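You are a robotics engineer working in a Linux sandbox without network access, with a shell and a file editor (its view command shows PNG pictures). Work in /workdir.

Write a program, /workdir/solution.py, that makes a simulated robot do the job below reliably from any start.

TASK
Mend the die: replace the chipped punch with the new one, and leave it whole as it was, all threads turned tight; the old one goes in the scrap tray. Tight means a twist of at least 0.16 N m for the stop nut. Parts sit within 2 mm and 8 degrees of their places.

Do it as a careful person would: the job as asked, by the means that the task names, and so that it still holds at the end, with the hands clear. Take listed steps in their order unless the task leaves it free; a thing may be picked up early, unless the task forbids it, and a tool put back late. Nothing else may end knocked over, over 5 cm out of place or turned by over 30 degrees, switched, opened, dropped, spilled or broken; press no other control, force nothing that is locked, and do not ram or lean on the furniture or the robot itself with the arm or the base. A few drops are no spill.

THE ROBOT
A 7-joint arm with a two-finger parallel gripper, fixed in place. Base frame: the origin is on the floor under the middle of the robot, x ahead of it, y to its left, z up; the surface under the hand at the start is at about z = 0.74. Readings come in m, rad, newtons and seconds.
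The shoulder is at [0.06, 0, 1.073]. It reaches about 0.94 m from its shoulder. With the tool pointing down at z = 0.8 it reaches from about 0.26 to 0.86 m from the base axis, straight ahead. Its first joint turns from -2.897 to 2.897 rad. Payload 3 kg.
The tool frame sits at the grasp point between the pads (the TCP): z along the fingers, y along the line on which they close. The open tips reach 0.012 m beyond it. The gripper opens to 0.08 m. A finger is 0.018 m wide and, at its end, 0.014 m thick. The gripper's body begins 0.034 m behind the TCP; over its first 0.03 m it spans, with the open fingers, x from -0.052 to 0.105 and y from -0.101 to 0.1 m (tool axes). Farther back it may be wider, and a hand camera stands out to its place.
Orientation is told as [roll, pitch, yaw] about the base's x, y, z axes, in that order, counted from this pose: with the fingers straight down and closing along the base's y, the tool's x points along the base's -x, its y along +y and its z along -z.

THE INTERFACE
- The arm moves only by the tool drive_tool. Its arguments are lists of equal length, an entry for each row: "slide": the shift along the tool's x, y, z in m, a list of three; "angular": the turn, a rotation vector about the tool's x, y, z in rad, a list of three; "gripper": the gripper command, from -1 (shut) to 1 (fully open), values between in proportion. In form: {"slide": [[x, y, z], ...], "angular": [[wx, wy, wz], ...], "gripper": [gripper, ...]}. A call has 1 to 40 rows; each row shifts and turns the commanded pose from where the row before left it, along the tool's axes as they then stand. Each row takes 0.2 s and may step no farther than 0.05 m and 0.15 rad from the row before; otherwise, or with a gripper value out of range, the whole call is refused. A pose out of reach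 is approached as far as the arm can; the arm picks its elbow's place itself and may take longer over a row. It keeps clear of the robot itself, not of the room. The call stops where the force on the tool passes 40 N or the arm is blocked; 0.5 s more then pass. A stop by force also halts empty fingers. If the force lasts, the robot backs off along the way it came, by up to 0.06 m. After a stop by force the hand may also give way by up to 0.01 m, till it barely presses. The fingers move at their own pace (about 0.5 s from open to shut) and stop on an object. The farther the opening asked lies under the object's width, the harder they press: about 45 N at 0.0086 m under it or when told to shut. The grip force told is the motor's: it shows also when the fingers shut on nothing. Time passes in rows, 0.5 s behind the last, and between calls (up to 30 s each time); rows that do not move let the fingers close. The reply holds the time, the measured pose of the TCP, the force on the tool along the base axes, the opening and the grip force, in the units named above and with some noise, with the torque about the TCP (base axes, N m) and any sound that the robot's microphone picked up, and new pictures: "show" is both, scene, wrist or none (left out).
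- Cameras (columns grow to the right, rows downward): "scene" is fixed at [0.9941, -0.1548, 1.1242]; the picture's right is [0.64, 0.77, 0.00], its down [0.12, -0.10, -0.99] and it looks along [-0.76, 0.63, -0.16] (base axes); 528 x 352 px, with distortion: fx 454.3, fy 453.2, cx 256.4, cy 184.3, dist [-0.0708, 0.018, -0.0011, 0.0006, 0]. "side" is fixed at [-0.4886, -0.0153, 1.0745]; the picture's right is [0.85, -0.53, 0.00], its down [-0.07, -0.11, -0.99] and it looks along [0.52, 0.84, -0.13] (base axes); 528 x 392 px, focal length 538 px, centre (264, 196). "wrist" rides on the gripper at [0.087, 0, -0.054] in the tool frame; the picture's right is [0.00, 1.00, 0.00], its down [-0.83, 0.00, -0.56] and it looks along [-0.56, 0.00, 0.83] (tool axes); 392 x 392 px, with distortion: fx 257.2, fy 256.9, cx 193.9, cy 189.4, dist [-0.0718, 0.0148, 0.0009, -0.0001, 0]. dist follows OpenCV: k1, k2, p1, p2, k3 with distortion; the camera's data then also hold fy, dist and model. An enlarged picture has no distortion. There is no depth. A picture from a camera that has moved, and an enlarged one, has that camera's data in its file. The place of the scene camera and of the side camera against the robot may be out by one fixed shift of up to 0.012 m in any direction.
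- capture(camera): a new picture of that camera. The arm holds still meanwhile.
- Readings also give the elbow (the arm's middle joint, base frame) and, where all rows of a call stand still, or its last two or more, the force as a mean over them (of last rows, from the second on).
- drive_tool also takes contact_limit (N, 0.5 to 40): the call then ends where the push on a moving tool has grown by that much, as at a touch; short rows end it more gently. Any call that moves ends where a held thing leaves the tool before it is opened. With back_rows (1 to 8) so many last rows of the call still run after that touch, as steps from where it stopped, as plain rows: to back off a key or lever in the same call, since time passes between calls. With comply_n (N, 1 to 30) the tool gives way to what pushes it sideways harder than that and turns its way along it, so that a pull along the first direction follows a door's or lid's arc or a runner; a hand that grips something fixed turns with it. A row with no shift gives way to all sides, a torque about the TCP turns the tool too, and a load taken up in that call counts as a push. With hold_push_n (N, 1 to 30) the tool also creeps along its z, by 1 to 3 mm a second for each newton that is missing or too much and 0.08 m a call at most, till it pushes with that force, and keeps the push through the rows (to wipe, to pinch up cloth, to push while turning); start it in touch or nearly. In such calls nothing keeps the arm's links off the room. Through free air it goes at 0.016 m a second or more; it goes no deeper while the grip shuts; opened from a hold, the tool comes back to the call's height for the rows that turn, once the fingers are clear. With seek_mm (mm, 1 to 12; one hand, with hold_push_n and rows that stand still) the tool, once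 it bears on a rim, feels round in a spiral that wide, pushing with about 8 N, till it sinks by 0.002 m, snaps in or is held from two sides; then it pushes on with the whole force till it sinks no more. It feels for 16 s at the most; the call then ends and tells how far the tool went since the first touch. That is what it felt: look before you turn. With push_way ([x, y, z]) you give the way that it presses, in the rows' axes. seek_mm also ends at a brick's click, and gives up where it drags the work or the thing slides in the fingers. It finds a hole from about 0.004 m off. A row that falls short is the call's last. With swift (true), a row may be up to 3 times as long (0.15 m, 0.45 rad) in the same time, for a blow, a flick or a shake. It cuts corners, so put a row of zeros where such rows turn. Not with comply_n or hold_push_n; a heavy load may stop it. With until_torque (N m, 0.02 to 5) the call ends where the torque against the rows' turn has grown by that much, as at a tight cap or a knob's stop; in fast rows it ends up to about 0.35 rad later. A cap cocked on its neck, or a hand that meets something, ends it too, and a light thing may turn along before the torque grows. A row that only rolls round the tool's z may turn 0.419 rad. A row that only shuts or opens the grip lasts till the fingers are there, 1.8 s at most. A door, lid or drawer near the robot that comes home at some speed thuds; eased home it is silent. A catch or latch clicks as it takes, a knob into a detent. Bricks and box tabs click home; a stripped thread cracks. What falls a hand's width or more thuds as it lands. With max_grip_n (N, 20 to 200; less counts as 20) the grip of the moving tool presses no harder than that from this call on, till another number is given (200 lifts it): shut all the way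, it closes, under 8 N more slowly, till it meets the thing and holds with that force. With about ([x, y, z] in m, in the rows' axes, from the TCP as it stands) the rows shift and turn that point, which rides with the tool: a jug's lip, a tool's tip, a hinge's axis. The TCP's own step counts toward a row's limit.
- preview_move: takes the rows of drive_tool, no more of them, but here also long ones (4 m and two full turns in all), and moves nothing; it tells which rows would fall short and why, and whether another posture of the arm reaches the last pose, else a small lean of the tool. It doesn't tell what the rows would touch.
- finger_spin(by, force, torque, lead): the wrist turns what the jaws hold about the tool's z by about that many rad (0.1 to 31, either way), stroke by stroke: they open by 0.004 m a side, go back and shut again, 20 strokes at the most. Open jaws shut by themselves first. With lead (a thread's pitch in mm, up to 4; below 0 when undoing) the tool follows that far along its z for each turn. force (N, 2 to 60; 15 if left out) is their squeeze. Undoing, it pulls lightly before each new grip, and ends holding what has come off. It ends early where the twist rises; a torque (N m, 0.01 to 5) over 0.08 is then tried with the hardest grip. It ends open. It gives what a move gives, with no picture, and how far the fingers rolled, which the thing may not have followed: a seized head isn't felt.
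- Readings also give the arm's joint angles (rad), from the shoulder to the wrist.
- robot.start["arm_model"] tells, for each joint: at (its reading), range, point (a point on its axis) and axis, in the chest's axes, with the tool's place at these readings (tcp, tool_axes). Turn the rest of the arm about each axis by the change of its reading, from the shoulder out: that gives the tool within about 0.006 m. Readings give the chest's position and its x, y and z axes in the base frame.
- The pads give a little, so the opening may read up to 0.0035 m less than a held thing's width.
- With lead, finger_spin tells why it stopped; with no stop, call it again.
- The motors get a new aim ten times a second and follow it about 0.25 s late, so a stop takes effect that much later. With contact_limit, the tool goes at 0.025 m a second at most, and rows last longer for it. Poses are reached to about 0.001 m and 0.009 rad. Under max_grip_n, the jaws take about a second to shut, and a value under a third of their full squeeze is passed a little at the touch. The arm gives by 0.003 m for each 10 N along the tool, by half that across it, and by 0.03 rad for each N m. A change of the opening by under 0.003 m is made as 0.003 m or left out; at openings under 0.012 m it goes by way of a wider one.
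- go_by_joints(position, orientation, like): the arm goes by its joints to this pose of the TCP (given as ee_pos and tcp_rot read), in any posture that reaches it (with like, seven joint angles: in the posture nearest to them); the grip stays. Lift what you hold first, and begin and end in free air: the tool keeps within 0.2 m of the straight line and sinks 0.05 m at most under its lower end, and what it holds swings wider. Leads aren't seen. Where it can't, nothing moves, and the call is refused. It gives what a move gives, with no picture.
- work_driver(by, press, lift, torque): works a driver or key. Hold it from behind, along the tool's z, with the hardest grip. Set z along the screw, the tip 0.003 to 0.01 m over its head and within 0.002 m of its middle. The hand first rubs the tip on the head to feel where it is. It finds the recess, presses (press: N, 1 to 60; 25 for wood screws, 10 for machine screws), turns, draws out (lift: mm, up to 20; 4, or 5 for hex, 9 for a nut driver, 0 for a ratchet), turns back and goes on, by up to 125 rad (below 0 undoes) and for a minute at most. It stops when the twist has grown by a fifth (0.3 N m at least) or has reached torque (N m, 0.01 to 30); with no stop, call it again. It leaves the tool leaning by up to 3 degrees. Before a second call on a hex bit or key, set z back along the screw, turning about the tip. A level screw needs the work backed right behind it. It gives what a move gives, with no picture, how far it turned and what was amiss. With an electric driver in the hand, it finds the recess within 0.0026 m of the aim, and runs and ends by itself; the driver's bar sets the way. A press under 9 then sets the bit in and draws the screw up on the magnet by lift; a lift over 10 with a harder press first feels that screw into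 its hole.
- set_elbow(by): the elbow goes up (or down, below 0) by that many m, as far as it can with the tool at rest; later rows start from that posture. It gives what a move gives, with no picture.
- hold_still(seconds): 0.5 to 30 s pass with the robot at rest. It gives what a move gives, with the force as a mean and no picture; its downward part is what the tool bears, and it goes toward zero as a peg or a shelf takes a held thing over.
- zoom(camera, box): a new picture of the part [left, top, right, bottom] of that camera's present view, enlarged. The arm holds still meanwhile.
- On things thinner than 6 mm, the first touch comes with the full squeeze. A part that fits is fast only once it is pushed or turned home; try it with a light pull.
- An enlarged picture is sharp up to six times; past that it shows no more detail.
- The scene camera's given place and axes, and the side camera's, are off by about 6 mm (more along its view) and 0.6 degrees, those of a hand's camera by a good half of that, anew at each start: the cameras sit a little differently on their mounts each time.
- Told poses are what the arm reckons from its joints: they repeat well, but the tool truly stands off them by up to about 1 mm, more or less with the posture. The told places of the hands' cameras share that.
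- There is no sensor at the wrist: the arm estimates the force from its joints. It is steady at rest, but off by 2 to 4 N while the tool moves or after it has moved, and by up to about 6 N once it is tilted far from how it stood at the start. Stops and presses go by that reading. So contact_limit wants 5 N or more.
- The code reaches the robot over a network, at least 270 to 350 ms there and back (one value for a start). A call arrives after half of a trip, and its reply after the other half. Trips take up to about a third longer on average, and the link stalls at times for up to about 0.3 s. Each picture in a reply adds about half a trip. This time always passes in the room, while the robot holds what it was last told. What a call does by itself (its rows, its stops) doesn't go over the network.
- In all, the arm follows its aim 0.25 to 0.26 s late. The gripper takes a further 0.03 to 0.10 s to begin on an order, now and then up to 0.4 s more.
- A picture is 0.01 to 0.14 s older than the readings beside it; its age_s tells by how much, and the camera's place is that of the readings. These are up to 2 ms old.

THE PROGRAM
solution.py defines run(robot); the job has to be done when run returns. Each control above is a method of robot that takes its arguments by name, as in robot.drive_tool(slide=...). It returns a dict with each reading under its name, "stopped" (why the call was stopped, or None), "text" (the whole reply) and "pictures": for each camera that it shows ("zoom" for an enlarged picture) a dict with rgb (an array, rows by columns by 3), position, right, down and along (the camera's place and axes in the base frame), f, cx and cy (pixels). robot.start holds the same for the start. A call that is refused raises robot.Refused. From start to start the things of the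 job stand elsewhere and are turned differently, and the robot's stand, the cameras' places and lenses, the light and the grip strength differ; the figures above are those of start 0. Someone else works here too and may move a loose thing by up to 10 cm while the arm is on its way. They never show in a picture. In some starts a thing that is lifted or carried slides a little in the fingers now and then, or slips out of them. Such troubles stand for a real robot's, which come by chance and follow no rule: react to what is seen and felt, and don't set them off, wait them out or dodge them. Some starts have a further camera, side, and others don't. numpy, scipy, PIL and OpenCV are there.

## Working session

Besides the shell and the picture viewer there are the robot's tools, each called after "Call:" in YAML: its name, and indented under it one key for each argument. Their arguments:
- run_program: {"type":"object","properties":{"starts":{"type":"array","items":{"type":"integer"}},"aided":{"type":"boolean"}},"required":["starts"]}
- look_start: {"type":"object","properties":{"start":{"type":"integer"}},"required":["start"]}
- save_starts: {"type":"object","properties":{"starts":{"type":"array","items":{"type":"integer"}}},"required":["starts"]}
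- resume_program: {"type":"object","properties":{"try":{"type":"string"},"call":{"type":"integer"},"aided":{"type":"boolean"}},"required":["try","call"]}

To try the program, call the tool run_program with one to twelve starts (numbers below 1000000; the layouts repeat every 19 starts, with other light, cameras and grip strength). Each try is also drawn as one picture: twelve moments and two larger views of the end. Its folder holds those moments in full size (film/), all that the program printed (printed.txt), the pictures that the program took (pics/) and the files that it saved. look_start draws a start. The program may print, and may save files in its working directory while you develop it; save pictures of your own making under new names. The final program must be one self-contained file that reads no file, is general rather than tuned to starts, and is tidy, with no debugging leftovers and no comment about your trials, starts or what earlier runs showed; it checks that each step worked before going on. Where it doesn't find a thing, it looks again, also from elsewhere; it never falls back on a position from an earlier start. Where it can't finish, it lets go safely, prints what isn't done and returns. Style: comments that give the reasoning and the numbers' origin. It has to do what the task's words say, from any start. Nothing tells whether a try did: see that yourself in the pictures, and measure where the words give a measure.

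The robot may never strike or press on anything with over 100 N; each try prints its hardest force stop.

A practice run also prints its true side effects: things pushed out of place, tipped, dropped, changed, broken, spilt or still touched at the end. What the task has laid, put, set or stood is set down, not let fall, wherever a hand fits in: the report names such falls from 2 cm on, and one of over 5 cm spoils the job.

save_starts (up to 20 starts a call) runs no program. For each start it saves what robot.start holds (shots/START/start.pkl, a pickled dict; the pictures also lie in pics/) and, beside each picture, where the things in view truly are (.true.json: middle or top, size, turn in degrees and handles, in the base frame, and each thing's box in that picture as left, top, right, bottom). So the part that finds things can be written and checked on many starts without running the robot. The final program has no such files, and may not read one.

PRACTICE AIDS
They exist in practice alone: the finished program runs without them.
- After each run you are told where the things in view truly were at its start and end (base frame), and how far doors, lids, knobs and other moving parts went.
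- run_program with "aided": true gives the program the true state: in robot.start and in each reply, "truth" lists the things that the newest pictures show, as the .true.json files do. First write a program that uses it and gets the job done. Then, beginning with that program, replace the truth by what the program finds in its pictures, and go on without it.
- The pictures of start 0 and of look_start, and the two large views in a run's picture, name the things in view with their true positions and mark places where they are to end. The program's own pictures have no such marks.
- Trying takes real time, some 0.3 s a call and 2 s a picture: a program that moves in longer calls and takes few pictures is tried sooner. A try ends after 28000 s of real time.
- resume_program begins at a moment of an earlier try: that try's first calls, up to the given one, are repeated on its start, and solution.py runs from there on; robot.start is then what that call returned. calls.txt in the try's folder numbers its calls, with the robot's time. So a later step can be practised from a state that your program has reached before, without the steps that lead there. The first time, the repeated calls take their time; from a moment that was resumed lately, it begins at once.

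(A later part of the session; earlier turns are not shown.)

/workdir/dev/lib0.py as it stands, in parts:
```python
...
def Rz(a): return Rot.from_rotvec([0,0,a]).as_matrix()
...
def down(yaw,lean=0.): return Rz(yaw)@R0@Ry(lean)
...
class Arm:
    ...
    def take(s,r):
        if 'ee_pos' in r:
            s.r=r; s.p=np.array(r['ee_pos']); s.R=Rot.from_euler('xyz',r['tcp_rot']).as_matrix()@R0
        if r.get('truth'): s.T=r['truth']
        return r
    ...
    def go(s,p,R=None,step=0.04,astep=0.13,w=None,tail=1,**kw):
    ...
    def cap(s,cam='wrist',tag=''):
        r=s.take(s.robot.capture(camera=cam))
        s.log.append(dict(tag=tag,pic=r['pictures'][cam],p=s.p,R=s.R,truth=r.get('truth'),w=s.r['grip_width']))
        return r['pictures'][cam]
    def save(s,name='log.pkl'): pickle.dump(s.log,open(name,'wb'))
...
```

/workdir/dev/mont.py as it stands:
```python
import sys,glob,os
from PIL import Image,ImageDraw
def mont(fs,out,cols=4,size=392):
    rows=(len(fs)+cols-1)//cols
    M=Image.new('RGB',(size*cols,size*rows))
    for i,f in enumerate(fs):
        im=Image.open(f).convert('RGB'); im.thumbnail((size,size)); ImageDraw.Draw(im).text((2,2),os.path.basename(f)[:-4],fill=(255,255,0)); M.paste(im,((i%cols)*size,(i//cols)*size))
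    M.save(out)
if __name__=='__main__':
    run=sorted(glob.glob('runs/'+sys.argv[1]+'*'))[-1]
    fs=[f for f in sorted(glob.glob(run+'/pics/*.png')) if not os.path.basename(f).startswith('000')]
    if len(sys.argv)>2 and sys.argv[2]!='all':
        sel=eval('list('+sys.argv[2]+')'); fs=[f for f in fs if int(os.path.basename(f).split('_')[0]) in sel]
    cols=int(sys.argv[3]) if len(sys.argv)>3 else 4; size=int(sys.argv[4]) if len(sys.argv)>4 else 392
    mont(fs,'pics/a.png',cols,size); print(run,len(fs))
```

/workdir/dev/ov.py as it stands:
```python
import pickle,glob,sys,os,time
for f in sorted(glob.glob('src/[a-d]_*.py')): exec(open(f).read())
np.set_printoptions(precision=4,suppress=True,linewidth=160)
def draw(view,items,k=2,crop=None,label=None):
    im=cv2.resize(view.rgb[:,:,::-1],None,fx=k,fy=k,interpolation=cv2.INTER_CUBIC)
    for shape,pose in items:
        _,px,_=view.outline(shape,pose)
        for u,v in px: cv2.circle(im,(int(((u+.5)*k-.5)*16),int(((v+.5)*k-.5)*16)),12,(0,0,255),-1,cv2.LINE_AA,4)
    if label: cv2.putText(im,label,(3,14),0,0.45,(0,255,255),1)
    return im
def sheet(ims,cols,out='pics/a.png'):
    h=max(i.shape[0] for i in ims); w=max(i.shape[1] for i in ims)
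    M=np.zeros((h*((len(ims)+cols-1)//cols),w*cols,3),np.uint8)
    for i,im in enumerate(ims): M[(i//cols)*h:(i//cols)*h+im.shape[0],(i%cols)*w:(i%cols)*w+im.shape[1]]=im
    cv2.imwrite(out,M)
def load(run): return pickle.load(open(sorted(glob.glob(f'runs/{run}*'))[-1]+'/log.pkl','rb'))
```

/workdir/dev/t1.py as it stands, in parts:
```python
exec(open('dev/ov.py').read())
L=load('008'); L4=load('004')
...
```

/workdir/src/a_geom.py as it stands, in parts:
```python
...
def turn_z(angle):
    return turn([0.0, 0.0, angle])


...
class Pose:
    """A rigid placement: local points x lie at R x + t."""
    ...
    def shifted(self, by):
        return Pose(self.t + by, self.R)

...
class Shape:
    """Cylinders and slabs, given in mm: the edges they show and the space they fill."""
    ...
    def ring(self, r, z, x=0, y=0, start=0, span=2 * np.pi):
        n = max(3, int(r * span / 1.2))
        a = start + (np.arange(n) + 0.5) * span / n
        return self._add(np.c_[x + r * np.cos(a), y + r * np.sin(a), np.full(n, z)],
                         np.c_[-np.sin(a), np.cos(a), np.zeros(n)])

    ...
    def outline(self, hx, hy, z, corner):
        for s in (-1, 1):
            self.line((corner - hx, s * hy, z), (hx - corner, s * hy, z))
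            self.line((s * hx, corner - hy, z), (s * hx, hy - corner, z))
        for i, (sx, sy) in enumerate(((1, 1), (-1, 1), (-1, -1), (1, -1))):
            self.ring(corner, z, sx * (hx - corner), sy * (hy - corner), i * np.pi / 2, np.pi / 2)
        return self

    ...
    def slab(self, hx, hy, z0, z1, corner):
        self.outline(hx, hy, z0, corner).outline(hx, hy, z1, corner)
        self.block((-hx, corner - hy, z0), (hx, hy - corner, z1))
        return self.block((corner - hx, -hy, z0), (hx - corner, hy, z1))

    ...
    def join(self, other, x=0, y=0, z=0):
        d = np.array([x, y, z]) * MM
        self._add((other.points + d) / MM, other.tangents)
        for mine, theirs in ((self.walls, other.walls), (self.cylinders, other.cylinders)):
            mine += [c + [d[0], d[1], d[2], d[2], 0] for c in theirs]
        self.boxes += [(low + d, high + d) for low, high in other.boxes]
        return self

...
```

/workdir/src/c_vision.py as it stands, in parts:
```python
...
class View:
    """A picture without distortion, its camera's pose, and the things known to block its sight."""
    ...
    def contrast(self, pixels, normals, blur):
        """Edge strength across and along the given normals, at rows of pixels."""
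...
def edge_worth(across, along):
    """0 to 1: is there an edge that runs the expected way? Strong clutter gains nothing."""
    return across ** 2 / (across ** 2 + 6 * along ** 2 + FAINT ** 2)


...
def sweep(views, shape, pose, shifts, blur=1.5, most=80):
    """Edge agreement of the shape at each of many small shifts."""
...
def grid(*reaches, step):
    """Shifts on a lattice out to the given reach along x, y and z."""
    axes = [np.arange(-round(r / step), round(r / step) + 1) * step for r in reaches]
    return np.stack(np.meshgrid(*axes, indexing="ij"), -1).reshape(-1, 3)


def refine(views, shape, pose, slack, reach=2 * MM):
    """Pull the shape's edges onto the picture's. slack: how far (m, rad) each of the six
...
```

Call:
run_program:
  starts: [0,4,5,7,11,12]
  aided: true

```text
start 0: the program ran to its end; ended at 31 s after 36 calls; force stops 0; side effects: none; picture: runs/011_start0/film.png
truly, at the start (base frame, m): die ring middle [-0.01, 0.76, 0.769], turned 0.0 degrees; die spring middle [-0.062, 0.76, 0.778], turned 0.0 degrees; die spring middle [0.042, 0.759, 0.778], turned 0.0 degrees; punch plate middle [-0.01, 0.76, 0.803], turned 0.0 degrees; punch middle [0.135, 0.714, 0.758], turned -125.0 degrees; backing pad middle [-0.01, 0.76, 0.824], turned 0.0 degrees; shank plate middle [-0.01, 0.76, 0.847], turned 0.0 degrees; stop nut middle [-0.062, 0.76, 0.847], turned 0.0 degrees; stop nut middle [0.042, 0.759, 0.847], turned 0.0 degrees; chipped punch middle [-0.01, 0.76, 0.804], turned 0.0 degrees; die scrap top [0.325, 0.779, 0.744], turned 0.0 degrees
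truly, at the end (base frame, m): die ring middle [-0.01, 0.76, 0.769], turned 0.0 degrees; die spring middle [-0.062, 0.76, 0.778], turned 0.0 degrees; die spring middle [0.042, 0.759, 0.778], turned 0.0 degrees; punch plate middle [-0.01, 0.76, 0.803], turned 0.0 degrees; punch middle [0.135, 0.714, 0.758], turned -125.0 degrees; backing pad middle [-0.01, 0.76, 0.824], turned 0.0 degrees; shank plate middle [-0.01, 0.76, 0.847], turned 0.0 degrees; stop nut middle [-0.062, 0.76, 0.847], turned 0.0 degrees; stop nut middle [0.042, 0.759, 0.847], turned 0.0 degrees; chipped punch middle [-0.01, 0.76, 0.804], turned 0.0 degrees; die scrap top [0.325, 0.779, 0.744], turned 0.0 degrees
ach, approached as far as the arm can': "row 1 (row 1: the arm would meet the robot's body; short by 0.039 m and 0.087 rad)"}
c t 14.6 p [-0.0703, 0.5399, 1.0647] rot [0.002, -0.004, 1.092] F [-1.3, -1.0, -1.9] M [0.09, -0.19, 0.03] w 0.08 0.1 stop None {'out of reach, approached as far as the arm can': "row 1 (row 1: the arm would meet the robot's body; short by 0.035 m and 0.087 rad)"}
c t 16.8 p [-0.0703, 0.5399, 1.0647] rot [0.002, -0.004, 1.092] F [-1.3, -1.0, -1.9] M [0.09, -0.18, 0.04] w 0.08 0.0 stop None {'out of reach, approached as far as the arm can': "row 1 (row 1: the arm would meet the robot's body; short by 0.03 m and 0.087 rad)"}
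c t 19.0 p [-0.0703, 0.5399, 1.0647] rot [0.002, -0.004, 1.092] F [-1.3, -1.0, -1.9] M [0.1, -0.19, 0.04] w 0.08 0.1 stop None {'out of reach, approached as far as the arm can': "row 1 (row 1: the arm would meet the robot's body; short by 0.025 m and 0.122 rad)"}
c t 20.6 p [-0.0703, 0.5399, 1.0647] rot [0.002, -0.004, 1.092] F [-1.3, -1.0, -2.0] M [0.09, -0.18, 0.04] w 0.08 0.1 stop None {'out of reach, approached as far as the arm can': "row 1 (row 1: the arm would meet the robot's body; short by 0.016 m and 0.122 rad)"}
c t 22.8 p [-0.0703, 0.5399, 1.0647] rot [0.002, -0.004, 1.092] F [-1.4, -0.9, -1.9] M [0.09, -0.2, 0.04] w 0.08 0.0 stop None {'out of reach, approached as far as the arm can': "row 1 (row 1: the arm would meet the robot's body; short by 0.012 m and 0.122 rad)"}
c t 24.4 p [-0.0703, 0.5399, 1.0647] rot [0.002, -0.004, 1.092] F [-1.3, -1.0, -1.9] M [0.09, -0.18, 0.04] w 0.08 0.0 stop None {'out of reach, approached as far as the arm can': "row 1 (row 1: the arm would meet the robot's body; short by 0.009 m and 0.122 rad)"}
c t 26.0 p [-0.0703, 0.5399, 1.0647] rot [0.002, -0.004, 1.092] F [-1.3, -0.9, -1.9] M [0.09, -0.18, 0.04] w 0.08 0.1 stop None {'out of reach, approached as far as the arm can': "row 1 (row 1: the arm would meet the robot's body; short by 0.01 m and 0.122 rad)"}
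s2 t 28.2 p [-0.0708, 0.5469, 1.0631] rot [0.0, -0.014, 1.21] F [-2.7, -0.6, -0.6] M [0.0, -0.3, 0.09] w 0.08 0.0 stop None {'out of reach, approached as far as the arm can': "row 2 (row 2: the arm would meet the robot's body; short by 0.007 m and 0.122 rad)"}
s2 t 29.8 p [-0.0707, 0.5468, 1.0631] rot [0.0, -0.014, 1.208] F [-2.7, -0.6, -0.6] M [0.0, -0.3, 0.09] w 0.08 0.0 stop None {'out of reach, approached as far as the arm can': "row 1 (row 1: the arm would meet the robot's body; short by 0.012 m and 0.105 rad)"}

start 4: the program ran to its end; ended at 44 s after 36 calls; force stops 0; side effects: none; picture: runs/011_start4/film.png
truly, at the start (base frame, m): die ring middle [0.609, 0.46, 0.769], turned -90.0 degrees; die spring middle [0.609, 0.512, 0.778], turned -90.0 degrees; die spring middle [0.609, 0.408, 0.778], turned -90.0 degrees; punch plate middle [0.61, 0.46, 0.803], turned -90.0 degrees; punch middle [0.724, 0.26, 0.751], turned -76.0 degrees; backing pad middle [0.61, 0.46, 0.824], turned -90.0 degrees; shank plate middle [0.61, 0.46, 0.847], turned -90.0 degrees; stop nut middle [0.609, 0.512, 0.847], turned -90.0 degrees; stop nut middle [0.609, 0.408, 0.847], turned -90.0 degrees; chipped punch middle [0.61, 0.46, 0.804], turned -90.0 degrees; die scrap top [0.629, 0.125, 0.744], turned -90.0 degrees; punch stand middle [0.66, 0.263, 0.751], turned -75.0 degrees; scrap tray middle [0.629, 0.125, 0.755], turned -90.0 degrees
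truly, at the end (base frame, m): die ring middle [0.609, 0.46, 0.769], turned -90.0 degrees; die spring middle [0.609, 0.512, 0.778], turned -90.0 degrees; die spring middle [0.609, 0.408, 0.778], turned -90.0 degrees; punch plate middle [0.61, 0.46, 0.803], turned -90.0 degrees; punch middle [0.724, 0.26, 0.751], turned -76.0 degrees; backing pad middle [0.61, 0.46, 0.824], turned -90.0 degrees; shank plate middle [0.61, 0.46, 0.847], turned -90.0 degrees; stop nut middle [0.609, 0.512, 0.847], turned -90.0 degrees; stop nut middle [0.609, 0.408, 0.847], turned -90.0 degrees; chipped punch middle [0.61, 0.46, 0.804], turned -90.0 degrees; die scrap top [0.629, 0.125, 0.744], turned -90.0 degrees; punch stand middle [0.66, 0.263, 0.751], turned -75.0 degrees; scrap tray middle [0.629, 0.125, 0.755], turned -90.0 degrees; die leaflet middle [0.886, 0.501, 0.873], turned -94.0 degrees
c t 37.8 p [0.6318, 0.4773, 0.9183] rot [-0.006, -0.265, -2.484] F [0.4, 0.5, 0.6] M [-0.19, -0.04, 0.01] w 0.08 0.1 stop None {'out of reach, approached as far as the arm can': 'row 3 (row 3: the arm is stretched; short by 0.004 m and 0.035 rad)'}
s2 t 39.5 p [0.6306, 0.4774, 0.9202] rot [0.0, -0.274, -2.485] F [0.3, -0.1, 1.3] M [-0.05, -0.01, -0.09] w 0.08 0.0 stop None {'out of reach, approached as far as the arm can': 'row 1 (row 1: the arm is stretched; short by 0.03 m and 0.035 rad)'}

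start 5: the program ran to its end; ended at 46 s after 36 calls; force stops 0; side effects: none; picture: runs/011_start5/film.png
truly, at the start (base frame, m): die ring middle [0.659, 0.41, 0.769], turned -90.0 degrees; die spring middle [0.659, 0.462, 0.778], turned -90.0 degrees; die spring middle [0.659, 0.358, 0.778], turned -90.0 degrees; punch plate middle [0.659, 0.41, 0.803], turned -90.0 degrees; punch middle [0.711, 0.365, 0.758], turned -63.0 degrees; backing pad middle [0.659, 0.41, 0.824], turned -90.0 degrees; shank plate middle [0.659, 0.41, 0.847], turned -90.0 degrees; stop nut middle [0.659, 0.462, 0.847], turned -90.0 degrees; stop nut middle [0.659, 0.358, 0.847], turned -90.0 degrees; chipped punch middle [0.659, 0.41, 0.804], turned -90.0 degrees; die scrap top [0.641, 0.242, 0.744], turned -14.0 degrees; scrap tray middle [0.641, 0.242, 0.755], turned -14.0 degrees
truly, at the end (base frame, m): die ring middle [0.659, 0.41, 0.769], turned -90.0 degrees; die spring middle [0.659, 0.462, 0.778], turned -90.0 degrees; die spring middle [0.659, 0.358, 0.778], turned -90.0 degrees; punch plate middle [0.659, 0.41, 0.803], turned -90.0 degrees; punch middle [0.711, 0.365, 0.758], turned -63.0 degrees; backing pad middle [0.659, 0.41, 0.824], turned -90.0 degrees; shank plate middle [0.659, 0.41, 0.847], turned -90.0 degrees; stop nut middle [0.659, 0.462, 0.847], turned -90.0 degrees; stop nut middle [0.659, 0.358, 0.847], turned -90.0 degrees; chipped punch middle [0.659, 0.41, 0.804], turned -90.0 degrees; die scrap top [0.641, 0.242, 0.744], turned -14.0 degrees; scrap tray middle [0.641, 0.242, 0.755], turned -14.0 degrees; punch stand middle [0.759, 0.22, 0.751], turned -90.0 degrees; die leaflet middle [0.897, 0.361, 0.873], turned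 -90.0 degrees
c t 40.0 p [0.6798, 0.4216, 0.9169] rot [-0.005, -0.25, -2.585] F [-0.4, 0.7, 0.2] M [-0.55, -0.08, -0.04] w 0.0799 0.0 stop None {'out of reach, approached as far as the arm can': 'row 3 (row 3: the arm is stretched; short by 0.007 m and 0.052 rad)'}
s2 t 41.8 p [0.6789, 0.4227, 0.92] rot [0.0, -0.251, -2.592] F [-2.0, -0.5, 0.0] M [-0.19, -0.1, -0.13] w 0.0799 0.1 stop None {'out of reach, approached as far as the arm can': 'row 1 (row 1: the arm is stretched; short by 0.031 m and 0.052 rad)'}

start 7: the program ran to its end; ended at 43 s after 36 calls; force stops 0; side effects: none; picture: runs/011_start7/film.png
truly, at the start (base frame, m): die ring middle [0.759, 0.21, 0.769], turned -90.0 degrees; die spring middle [0.759, 0.262, 0.778], turned -90.0 degrees; die spring middle [0.759, 0.158, 0.778], turned -90.0 degrees; punch plate middle [0.76, 0.21, 0.803], turned -90.0 degrees; punch middle [0.86, 0.252, 0.758], turned 110.0 degrees; backing pad middle [0.76, 0.21, 0.824], turned -90.0 degrees; shank plate middle [0.76, 0.21, 0.847], turned -90.0 degrees; stop nut middle [0.76, 0.262, 0.847], turned -90.0 degrees; stop nut middle [0.76, 0.158, 0.847], turned -90.0 degrees; chipped punch middle [0.76, 0.21, 0.804], turned -90.0 degrees; die scrap top [0.735, 0.039, 0.744], turned -39.0 degrees
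truly, at the end (base frame, m): die ring middle [0.759, 0.21, 0.769], turned -90.0 degrees; die spring middle [0.759, 0.262, 0.778], turned -90.0 degrees; die spring middle [0.759, 0.158, 0.778], turned -90.0 degrees; punch plate middle [0.76, 0.21, 0.803], turned -90.0 degrees; punch middle [0.86, 0.252, 0.758], turned 110.0 degrees; backing pad middle [0.76, 0.21, 0.824], turned -90.0 degrees; shank plate middle [0.76, 0.21, 0.847], turned -90.0 degrees; stop nut middle [0.76, 0.262, 0.847], turned -90.0 degrees; stop nut middle [0.76, 0.158, 0.847], turned -90.0 degrees; chipped punch middle [0.76, 0.21, 0.804], turned -90.0 degrees; die scrap top [0.735, 0.039, 0.744], turned -39.0 degrees; scrap tray middle [0.735, 0.039, 0.755], turned -39.0 degrees; punch stand middle [0.86, 0.02, 0.751], turned -90.0 degrees; die leaflet middle [1.011, 0.177, 0.873], turned -90.0 degrees
c t 19.5 p [0.7741, 0.2148, 0.9247] rot [0.005, 0.263, 0.291] F [-0.6, 3.3, -1.7] M [-0.34, -0.09, 0.15] w 0.08 0.1 stop None {'out of reach, approached as far as the arm can': 'row 3 (row 3: the arm is stretched; short by 0.003 m and 0.035 rad)'}
c t 38.2 p [0.7826, 0.2155, 0.9181] rot [-0.004, -0.231, -2.897] F [1.1, 1.9, 0.6] M [-0.19, 0.04, 0.22] w 0.08 0.0 stop None {'out of reach, approached as far as the arm can': 'row 3 (row 3: the arm is stretched; short by 0.008 m and 0.07 rad)'}
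s2 t 40.0 p [0.7814, 0.2169, 0.9209] rot [0.002, -0.232, -2.894] F [2.2, 1.6, 0.5] M [-0.19, 0.14, 0.03] w 0.08 0.0 stop None {'out of reach, approached as far as the arm can': 'row 1 (row 1: the arm is stretched; short by 0.032 m and 0.052 rad)'}
s2 t 42.1 p [0.7696, 0.147, 0.9708] rot [-0.005, -0.33, -2.892] F [0.4, 3.2, 0.0] M [-0.37, 0.12, 0.02] w 0.08 0.1 stop None {'out of reach, approached as far as the arm can': 'row 3 (row 3: the arm is stretched; short by 0.024 m and 0.035 rad)'}

start 11: the program ran to its end; ended at 44 s after 36 calls; force stops 0; side effects: none; picture: runs/011_start11/film.png
truly, at the start (base frame, m): die ring middle [0.659, -0.09, 0.769], turned -90.0 degrees; die spring middle [0.659, -0.038, 0.778], turned -90.0 degrees; die spring middle [0.659, -0.142, 0.778], turned -90.0 degrees; punch plate middle [0.66, -0.09, 0.803], turned -90.0 degrees; punch middle [0.685, 0.013, 0.758], turned 103.0 degrees; backing pad middle [0.66, -0.09, 0.824], turned -90.0 degrees; shank plate middle [0.66, -0.09, 0.847], turned -90.0 degrees; stop nut middle [0.66, -0.038, 0.847], turned -90.0 degrees; stop nut middle [0.66, -0.142, 0.847], turned -90.0 degrees; chipped punch middle [0.66, -0.09, 0.804], turned -90.0 degrees; die scrap top [0.679, -0.425, 0.744], turned -90.0 degrees
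truly, at the end (base frame, m): die ring middle [0.659, -0.09, 0.769], turned -90.0 degrees; die spring middle [0.659, -0.038, 0.778], turned -90.0 degrees; die spring middle [0.659, -0.142, 0.778], turned -90.0 degrees; punch plate middle [0.66, -0.09, 0.803], turned -90.0 degrees; punch middle [0.685, 0.013, 0.758], turned 103.0 degrees; backing pad middle [0.66, -0.09, 0.824], turned -90.0 degrees; shank plate middle [0.66, -0.09, 0.847], turned -90.0 degrees; stop nut middle [0.66, -0.038, 0.847], turned -90.0 degrees; stop nut middle [0.66, -0.142, 0.847], turned -90.0 degrees; chipped punch middle [0.66, -0.09, 0.804], turned -90.0 degrees; die scrap top [0.679, -0.425, 0.744], turned -90.0 degrees; punch stand middle [0.76, -0.28, 0.751], turned -90.0 degrees; scrap tray middle [0.679, -0.425, 0.755], turned -90.0 degrees; die leaflet middle [0.941, -0.098, 0.873], turned -88.0 degrees

start 12: the program ran to its end; ended at 43 s after 36 calls; force stops 0; side effects: none; picture: runs/011_start12/film.png
truly, at the start (base frame, m): die ring middle [0.65, -0.495, 0.769], turned -135.0 degrees; die spring middle [0.687, -0.458, 0.778], turned -135.0 degrees; die spring middle [0.613, -0.531, 0.778], turned -135.0 degrees; punch plate middle [0.65, -0.495, 0.803], turned -135.0 degrees; punch middle [0.551, -0.507, 0.758], turned 6.0 degrees; backing pad middle [0.65, -0.495, 0.824], turned -135.0 degrees; shank plate middle [0.65, -0.495, 0.847], turned -135.0 degrees; stop nut middle [0.687, -0.458, 0.847], turned -135.0 degrees; stop nut middle [0.613, -0.531, 0.847], turned -135.0 degrees; chipped punch middle [0.65, -0.495, 0.804], turned -135.0 degrees; die scrap top [0.427, -0.746, 0.744], turned -135.0 degrees
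truly, at the end (base frame, m): die ring middle [0.65, -0.495, 0.769], turned -135.0 degrees; die spring middle [0.687, -0.458, 0.778], turned -135.0 degrees; die spring middle [0.613, -0.531, 0.778], turned -135.0 degrees; punch plate middle [0.65, -0.495, 0.803], turned -135.0 degrees; punch middle [0.551, -0.507, 0.758], turned 6.0 degrees; backing pad middle [0.65, -0.495, 0.824], turned -135.0 degrees; shank plate middle [0.65, -0.495, 0.847], turned -135.0 degrees; stop nut middle [0.687, -0.458, 0.847], turned -135.0 degrees; stop nut middle [0.613, -0.531, 0.847], turned -135.0 degrees; chipped punch middle [0.65, -0.495, 0.804], turned -135.0 degrees; die scrap top [0.427, -0.746, 0.744], turned -135.0 degrees; punch stand middle [0.587, -0.7, 0.751], turned -135.0 degrees; die leaflet middle [0.858, -0.677, 0.873], turned -134.0 degrees; scrap tray middle [0.427, -0.746, 0.755], turned -135.0 degrees
c t 20.3 p [0.6549, -0.4992, 0.9222] rot [0.0, 0.129, -0.698] F [2.1, -0.4, -0.4] M [0.11, 0.15, 0.03] w 0.0801 0.1 stop None {'out of reach, approached as far as the arm can': 'row 2 (row 2: the arm is stretched; short by 0.005 m and 0.07 rad)'}
c t 38.1 p [0.6579, -0.5026, 0.9193] rot [0.005, -0.106, 2.396] F [-0.8, -0.3, -1.2] M [0.12, 0.01, -0.07] w 0.0801 0.0 stop None {'out of reach, approached as far as the arm can': 'row 2 (row 2: the arm is stretched; short by 0.01 m and 0.087 rad)'}
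s2 t 39.9 p [0.6585, -0.5005, 0.9217] rot [0.005, -0.112, 2.398] F [0.1, 0.4, -1.2] M [0.01, -0.07, -0.07] w 0.0801 0.0 stop None {'out of reach, approached as far as the arm can': 'row 1 (row 1: the arm is stretched; short by 0.032 m and 0.087 rad)'}
s2 t 41.5 p [0.6559, -0.502, 0.9237] rot [0.002, -0.117, 2.398] F [0.3, 0.7, -1.8] M [-0.04, -0.15, -0.07] w 0.0801 0.0 stop None {'out of reach, approached as far as the arm can': 'row 1 (row 1: the arm is stretched; short by 0.033 m and 0.07 rad)'}
```

```bash
cd /workdir; head -3 runs/011_start0/printed.txt | cut -c1-330; ls runs/011_start0/film; python3 -c "
from PIL import Image
im=Image.open('runs/011_start0/film.png'); print(im.size); im.thumbnail((1300,1300)); im.save('pics/a.png')"
```

```text
s0 t 3.8 p [-0.0701, 0.5404, 1.0643] rot [0.002, -0.002, 1.094] F [-1.4, -1.6, -2.2] M [0.15, -0.22, 0.03] w 0.08 0.1 stop None {'out of reach, approached as far as the arm can': "row 10 (row 10: the arm would meet the robot's body; short by 0.027 m and 0.122 rad)"}
s1 t 5.9 p [-0.0703, 0.5399, 1.0647] rot [0.002, -0.004, 1.092] F [-1.4, -1.0, -1.9] M [0.1, -0.21, 0.04] w 0.08 0.0 stop None {'out of reach, approached as far as the arm can': "row 1 (row 1: the arm would meet the robot's body; short by 0.037 m and 0.052 rad)"}
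s1 t 7.6 p [-0.0703, 0.5399, 1.0647] rot [0.002, -0.004, 1.092] F [-1.4, -1.0, -1.9] M [0.1, -0.18, 0.04] w 0.08 0.0 stop None {'out of reach, approached as far as the arm can': "row 1 (row 1: the arm would meet the robot's body; short by 0.009 m and 0.07 rad)"}
00_0s.png
01_6s.png
02_6s.png
03_11s.png
04_11s.png
05_17s.png
06_17s.png
07_23s.png
08_23s.png
09_28s.png
10_28s.png
11_31s.png
(1280, 1000)
```

View /workdir/pics/a.png

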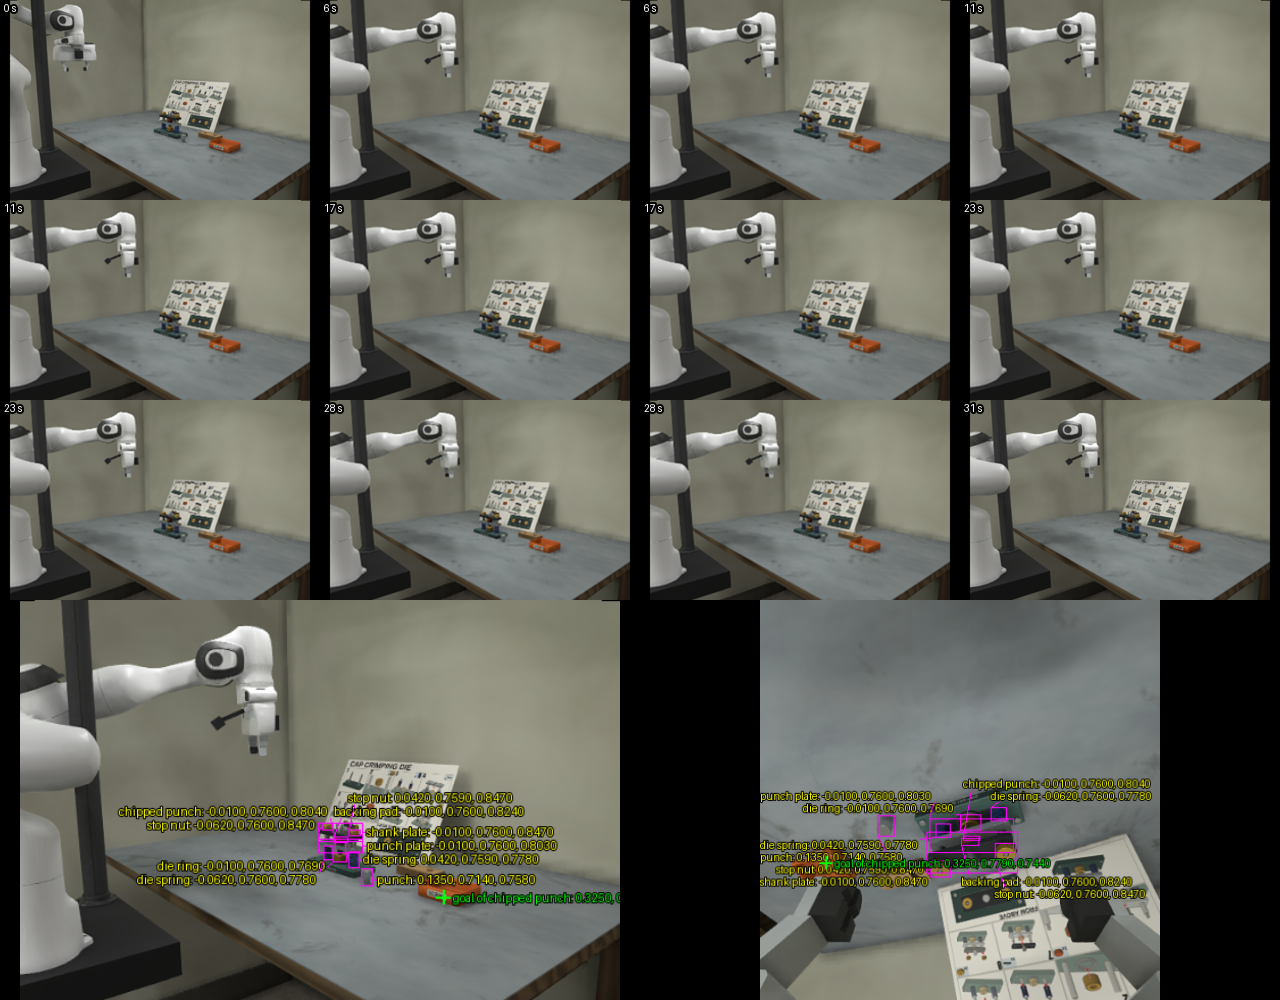

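```bash
cd /workdir; cat > dev/e7.py <<'E'
def run(robot):
    a=Arm(robot)
    def show(t): print(t,a.r['ee_pos'],a.r['tcp_rot'],a.r['joint angles'],a.r['elbow'],a.r['stopped'],[v for k,v in a.r.items() if 'reach' in k])
    p=np.array([-0.01,0.62,1.05]); az=np.arctan2(p[1],p[0]-0.06)
    d=a.R.T@(p-a.p)
    r=robot.preview_move(slide=[d.tolist()],angular=[[0,0,-1.5]],gripper=[1]); print({k:v for k,v in r.items() if k!='truth'})
    try:
        r=a.take(robot.go_by_joints(position=p.tolist(),orientation=[0,0,np.pi/2],like=[az,0,0,1.9,0,1.2,0])); show('gbj'); print(r['text'][-200:])
    except robot.Refused as e: print('refused',e)
    a.cap('scene'); a.cap('side')
    for q,y in (([-0.062,0.76,0.93],1.57),([-0.062,0.76,0.93],3.5),([-0.062,0.76,0.93],4.9),([-0.062,0.76,0.93],2.5),([-0.1,0.6,0.85],1.57),([0.3,0.72,0.9],1.57)):
        a.go(q,down(y)); show('go')
E
cat dev/lib0.py dev/e7.py > solution.py
```

```text
(no output)
```

Call:
run_program:
  starts: [0]
  aided: true

```text
start 0: the program ran to its end; ended at 11 s after 10 calls; force stops 0; side effects: none; picture: runs/012_start0/film.png
truly, at the start (base frame, m): die ring middle [-0.01, 0.76, 0.769], turned 0.0 degrees; die spring middle [-0.062, 0.76, 0.778], turned 0.0 degrees; die spring middle [0.042, 0.759, 0.778], turned 0.0 degrees; punch plate middle [-0.01, 0.76, 0.803], turned 0.0 degrees; punch middle [0.135, 0.714, 0.758], turned -125.0 degrees; backing pad middle [-0.01, 0.76, 0.824], turned 0.0 degrees; shank plate middle [-0.01, 0.76, 0.847], turned 0.0 degrees; stop nut middle [-0.062, 0.76, 0.847], turned 0.0 degrees; stop nut middle [0.042, 0.759, 0.847], turned 0.0 degrees; chipped punch middle [-0.01, 0.76, 0.804], turned 0.0 degrees; die scrap top [0.325,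 0.779, 0.744], turned 0.0 degrees
truly, at the end (base frame, m): die ring middle [-0.01, 0.76, 0.769], turned 0.0 degrees; die spring middle [-0.062, 0.76, 0.778], turned 0.0 degrees; die spring middle [0.042, 0.759, 0.778], turned 0.0 degrees; punch plate middle [-0.01, 0.76, 0.803], turned 0.0 degrees; punch middle [0.135, 0.714, 0.758], turned -125.0 degrees; backing pad middle [-0.01, 0.76, 0.824], turned 0.0 degrees; shank plate middle [-0.01, 0.76, 0.847], turned 0.0 degrees; stop nut middle [-0.062, 0.76, 0.847], turned 0.0 degrees; stop nut middle [0.042, 0.759, 0.847], turned 0.0 degrees; chipped punch middle [-0.01, 0.76, 0.804], turned 0.0 degrees
{'stopped': None, 'text': "would fall short: row 1 (row 1: the arm would meet the robot's body; short by 0.101 m and 0.436 rad; another posture of the arm reaches the last pose)", 'would fall short': "row 1 (row 1: the arm would meet the robot's body; short by 0.101 m and 0.436 rad; another posture of the arm reaches the last pose)", 'pictures': {}}
refused it found no way there; nothing moved
go [-0.1277, 0.5671, 1.0065] [0.004, 0.0, 0.852] [-0.08, -1.365, 1.393, 1.866, 1.323, 1.676, 0.312] [-0.2391, 0.105, 1.152] None ["row 8 (row 8: the arm would meet the robot's body; short by 0.035 m and 0.122 rad)"]
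go [-0.1281, 0.5668, 1.0066] [0.004, -0.002, 0.852] [-0.077, -1.365, 1.393, 1.868, 1.323, 1.674, 0.312] [-0.2391, 0.105, 1.152] None ["row 1 (row 1: the arm would meet the robot's body; short by 0.01 m and 0.122 rad)"]
go [-0.1261, 0.5729, 1.0037] [0.0, 0.002, 0.977] [-0.129, -1.492, 1.326, 1.84, 1.428, 1.787, 0.171] [-0.241, 0.1201, 1.118] None ["row 2 (row 2: the arm would meet the robot's body; short by 0.007 m and 0.122 rad)"]
go [-0.1261, 0.5729, 1.0037] [0.0, 0.002, 0.976] [-0.129, -1.492, 1.326, 1.84, 1.426, 1.787, 0.171] [-0.241, 0.1201, 1.118] None ["row 1 (row 1: the arm would meet the robot's body; short by 0.018 m and 0.122 rad)"]
go [-0.1246, 0.575, 0.9941] [0.0, 0.002, 1.014] [-0.138, -1.532, 1.321, 1.845, 1.464, 1.801, 0.127] [-0.241, 0.123, 1.1059] None ["row 1 (row 1: the arm would meet the robot's body; short by 0.021 m and 0.087 rad)"]
go [-0.1247, 0.575, 0.9942] [0.0, 0.002, 1.014] [-0.138, -1.531, 1.321, 1.845, 1.464, 1.801, 0.127] [-0.241, 0.123, 1.1059] None ["row 1 (row 1: the arm would meet the robot's body; short by 0.038 m and 0.052 rad)"]
```

```bash
cd /workdir; cat > dev/e7.py <<'E'
def run(robot):
    a=Arm(robot)
    def show(t): print(t,a.r['ee_pos'],a.r['tcp_rot'],a.r['joint angles'],a.r['elbow'],a.r['stopped'],[v for k,v in a.r.items() if 'reach' in k])
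    def prev(tag,pts):
        p,R=a.p,a.R; sl=[];an=[]
        for q,dy in pts:
            sl.append((R.T@(np.array(q)-p)).tolist()); an.append([0,0,-dy]); p=np.array(q); R=Rz(dy)@R
        r=robot.preview_move(slide=sl,angular=an,gripper=[1]*len(sl)); print(tag,r['text'])
    az0=np.arctan2(a.p[1],a.p[0]-0.06)
    for rad in (0.35,0.45):
        for z in (1.1,1.25):
            azs=np.arange(az0,2*np.pi+1.6,0.3)
            prev(f'round {rad} {z}',[([0.06+rad*np.cos(t),rad*np.sin(t),z],0.3 if i else 1.5) for i,t in enumerate(azs[:17])])
    for z in (1.3,1.45):
        prev(f'over {z}',[([a.p[0],a.p[1],z],1.0),([0.0,0.4,z],0.5),([0.0,0.6,1.05],0)])
    for t in (2.8,3.14,3.6,4.0):
        p=[0.06+0.42*np.cos(t),0.42*np.sin(t),1.15]
        a.go(p,down(t-0.7)); show('go'); 
    a.cap('scene'); a.cap('wrist')
    for t in (-1.5,0,1.6):
        p=[0.06+0.45*np.cos(t),0.45*np.sin(t),1.15]
        try:
            r=a.take(robot.go_by_joints(position=p,orientation=[0,0,t],like=[t,-0.3,0,2.2,0,1.2,0])); show('gbj')
        except robot.Refused as e: print('refused',e)
    a.cap('scene'); a.cap('wrist')
E
cat dev/lib0.py dev/e7.py > solution.py
```

```text
(no output)
```

Call:
run_program:
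  starts: [0]
  aided: true

```text
start 0: the program ran to its end; ended at 12 s after 17 calls; force stops 0; side effects: none; picture: runs/013_start0/film.png
truly, at the start (base frame, m): die ring middle [-0.01, 0.76, 0.769], turned 0.0 degrees; die spring middle [-0.062, 0.76, 0.778], turned 0.0 degrees; die spring middle [0.042, 0.759, 0.778], turned 0.0 degrees; punch plate middle [-0.01, 0.76, 0.803], turned 0.0 degrees; punch middle [0.135, 0.714, 0.758], turned -125.0 degrees; backing pad middle [-0.01, 0.76, 0.824], turned 0.0 degrees; shank plate middle [-0.01, 0.76, 0.847], turned 0.0 degrees; stop nut middle [-0.062, 0.76, 0.847], turned 0.0 degrees; stop nut middle [0.042, 0.759, 0.847], turned 0.0 degrees; chipped punch middle [-0.01, 0.76, 0.804], turned 0.0 degrees; die scrap top [0.325, 0.779, 0.744], turned 0.0 degrees
truly, at the end (base frame, m): die ring middle [-0.01, 0.76, 0.769], turned 0.0 degrees; die spring middle [-0.062, 0.76, 0.778], turned 0.0 degrees; die spring middle [0.042, 0.759, 0.778], turned 0.0 degrees; punch plate middle [-0.01, 0.76, 0.803], turned 0.0 degrees; punch middle [0.135, 0.714, 0.758], turned -125.0 degrees; backing pad middle [-0.01, 0.76, 0.824], turned 0.0 degrees; shank plate middle [-0.01, 0.76, 0.847], turned 0.0 degrees; stop nut middle [-0.062, 0.76, 0.847], turned 0.0 degrees; stop nut middle [0.042, 0.759, 0.847], turned 0.0 degrees; chipped punch middle [-0.01, 0.76, 0.804], turned 0.0 degrees; die scrap top [0.325, 0.779, 0.744], turned 0.0 degrees
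round 0.35 1.1 would fall short: row 1, 2, 3, 4, 5, 6, 7, 8, 9, 10, 11, 12, 13, 14, 15, 16, 17 (row 1: the arm would meet the robot's body; short by 0.059 m and 1.1 rad; another posture of the arm reaches the last pose)
round 0.35 1.25 would fall short: row 1, 2, 3, 4, 5, 6, 7, 8, 9, 10, 11, 12, 13, 14, 15, 16, 17 (row 1: the arm would meet the robot's body; short by 0.12 m and 1.047 rad; another posture of the arm reaches the last pose)
round 0.45 1.1 would fall short: row 10, 11, 12, 13, 14, 15, 16, 17 (row 10: joint 1, 2 at its end (1 is at the shoulder); short by 0.083 m and 0.192 rad; another posture of the arm reaches the last pose)
round 0.45 1.25 would fall short: row 1, 2, 3, 4, 5, 6, 7, 8, 9, 10, 11, 12, 13, 14, 15, 16, 17 (row 1: the arm would meet the robot's body; short by 0.029 m and 0.297 rad; another posture of the arm reaches the last pose)
over 1.3 would fall short: row 1, 2, 3 (row 1: the arm would meet the robot's body; short by 0.08 m and 0.384 rad; another posture of the arm reaches the last pose)
over 1.45 would fall short: row 1, 2, 3 (row 1: the arm would meet the robot's body; short by 0.23 m and 0.663 rad; another posture of the arm reaches the last pose)
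go [-0.2555, 0.2622, 1.1184] [0.004, 0.0, 0.81] [0.92, -1.297, 0.997, 2.314, 0.972, 1.772, 0.794] [-0.1721, -0.191, 1.202] None ["row 7 (row 7: the arm would meet the robot's body; short by 0.006 m and 0.052 rad)"]
go [-0.2555, 0.2623, 1.1179] [0.003, 0.0, 0.808] [0.92, -1.297, 0.997, 2.314, 0.974, 1.772, 0.796] [-0.172, -0.19, 1.202] None ["row 1 (row 1: the arm would meet the robot's body; short by 0.022 m and 0.122 rad)"]
go [-0.2555, 0.2623, 1.1179] [0.003, 0.0, 0.808] [0.92, -1.297, 0.997, 2.314, 0.974, 1.772, 0.796] [-0.172, -0.19, 1.202] None ["row 1 (row 1: the arm would meet the robot's body; short by 0.027 m and 0.122 rad)"]
go [-0.2555, 0.2623, 1.1179] [0.003, 0.0, 0.808] [0.92, -1.297, 0.997, 2.314, 0.974, 1.772, 0.796] [-0.172, -0.19, 1.202] None ["row 1 (row 1: the arm would meet the robot's body; short by 0.029 m and 0.122 rad)"]
refused it found no way there; nothing moved
refused it found no way there; nothing moved
refused it found no way there; nothing moved
```

```bash
cd /workdir; python3 dev/mont.py 013
```

```text
runs/013_start0 4
```

View /workdir/pics/a.png

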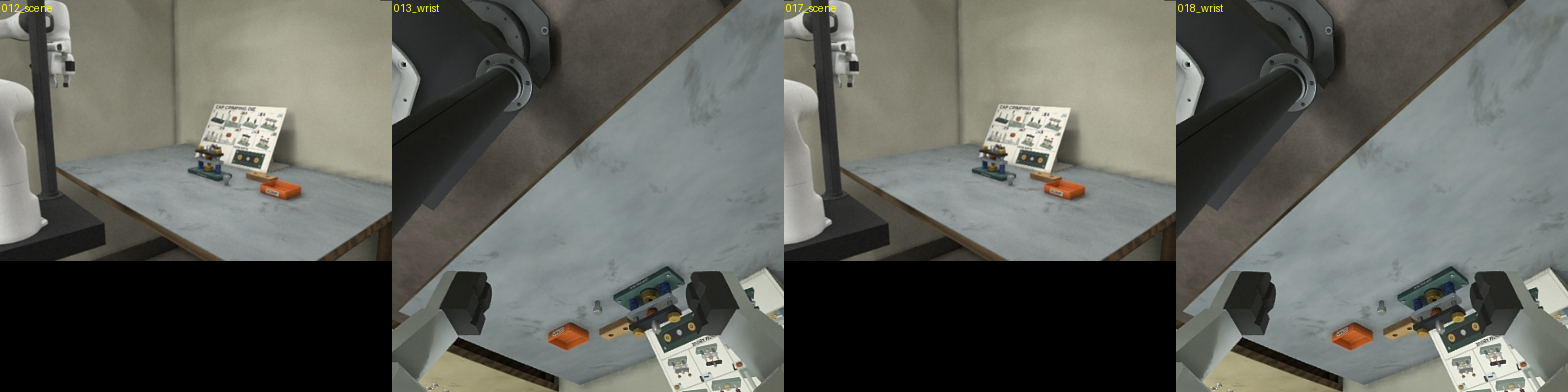

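```bash
cd /workdir; cat > dev/t2.py <<'E'
exec(open('dev/ov.py').read())
D=dict(nr=13.8,nz0=3,nz1=13,nb=0.8,hole=4.3,bx=90,by=40,bz=18,bc=5,px=68,py=20,pc=6,pz0=58,pz1=68,sx=68,sy=20,sc=6,sz0=90,sz1=100,kr=10,kz=124,kb=1.5,nz=101,stud=3.2,studz=114,post=52,boltx=78,bolty=28,boltz=22,boltr=5.5)
def build(D):
    nut=Shape().rod(D['nr'],D['nz0'],D['nz1'],bevels=(0,0)).rod(8,0,3,bevels=(0,None)).ring(D['hole'],D['nz1'])
    s=Shape().slab(D['bx'],D['by'],0,D['bz'],D['bc']).slab(D['px'],D['py'],D['pz0'],D['pz1'],D['pc']).slab(D['sx'],D['sy'],D['sz0'],D['sz1'],D['sc']).rod(D['kr'],D['sz1'],D['kz'],bevels=(0,D['kb']))
    for x in (-1,1):
        s.join(nut,x*D['post'],z=D['nz']).ring(D['stud'],D['studz'],x*D['post'])
        for y in (-1,1): s.ring(D['boltr'],D['boltz'],x*D['boltx'],y*D['bolty'])
    return s
data=[]
for st,c,yaw in [(4,(0.6095,0.46),-90),(5,(0.6595,0.41),-90),(11,(0.6595,-0.09),-90),(7,(0.7595,0.21),-90)]:
    for e in load(f'011_start{st}'):
        if e['tag']=='calib':
            v=View(e['pic']); die=Pose([*c,0.74],turn_z(np.radians(yaw))); sh=build(D)
            g=grid(0.008,0.008,0.006,step=0.0012); s=sweep([v],sh,die,g,most=200); p=refine([v],sh,die.shifted(g[s.argmax()]),[0.01]*3+[0.03]*3)
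            data.append([st,v,p])
def score(D):
    sh=build(D); tot=0
    for _,v,p in data:
        _,px,n=v.outline(sh,p)
        a,b=v.contrast(px[:,None],n[:,None],0.7); tot+=(edge_worth(a,b)*a**0.5).mean()
    return tot/len(data)
for it in range(3):
    for k in D:
        if k in('post','nz'): continue
        ds=np.arange(-3,3.1)*[0.5,0.2,0.1][it]*(3 if k in('bc','pc','sc') or (it==0 and 'bolt' in k) else 1); sc=[score({**D,k:D[k]+d}) for d in ds]; D[k]=round(float(D[k]+ds[np.argmax(sc)]),2)
    sh=build(D)
    for d in data: d[2]=refine([d[1]],sh,d[2],[0.01]*3+[0.03]*3,reach=0.0012)
    print(score(D),D,flush=True)
E
time python3 dev/t2.py
```

```text
0.5138432 {'nr': 13.8, 'nz0': 3.0, 'nz1': 13.0, 'nb': -0.7, 'hole': 4.3, 'bx': 91.5, 'by': 40.0, 'bz': 17.5, 'bc': 3.5, 'px': 68.0, 'py': 20.0, 'pc': 6.0, 'pz0': 58.0, 'pz1': 68.0, 'sx': 68.0, 'sy': 20.0, 'sc': 6.0, 'sz0': 90.5, 'sz1': 100.0, 'kr': 10.0, 'kz': 124.0, 'kb': 1.5, 'nz': 101, 'stud': 4.2, 'studz': 114.5, 'post': 52, 'boltx': 79.5, 'bolty': 26.5, 'boltz': 22.0, 'boltr': 5.5}
0.5260991 {'nr': 13.8, 'nz0': 3.0, 'nz1': 13.0, 'nb': -1.3, 'hole': 4.3, 'bx': 91.5, 'by': 40.0, 'bz': 17.3, 'bc': 2.9, 'px': 68.0, 'py': 20.0, 'pc': 6.0, 'pz0': 58.2, 'pz1': 68.6, 'sx': 68.0, 'sy': 20.0, 'sc': 6.0, 'sz0': 90.5, 'sz1': 100.2, 'kr': 10.0, 'kz': 124.0, 'kb': 1.3, 'nz': 101, 'stud': 4.4, 'studz': 114.3, 'post': 52, 'boltx': 80.1, 'bolty': 27.1, 'boltz': 21.8, 'boltr': 5.5}
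0.52891695 {'nr': 13.9, 'nz0': 3.2, 'nz1': 13.0, 'nb': -1.6, 'hole': 4.3, 'bx': 91.6, 'by': 39.9, 'bz': 17.0, 'bc': 2.9, 'px': 68.0, 'py': 20.0, 'pc': 5.7, 'pz0': 58.2, 'pz1': 68.8, 'sx': 68.0, 'sy': 19.9, 'sc': 6.0, 'sz0': 90.4, 'sz1': 100.2, 'kr': 10.0, 'kz': 124.1, 'kb': 1.3, 'nz': 101, 'stud': 4.3, 'studz': 114.4, 'post': 52, 'boltx': 80.1, 'bolty': 27.1, 'boltz': 21.8, 'boltr': 5.5}
real	1m29.254s
user	1m28.160s
sys	0m1.093s
```

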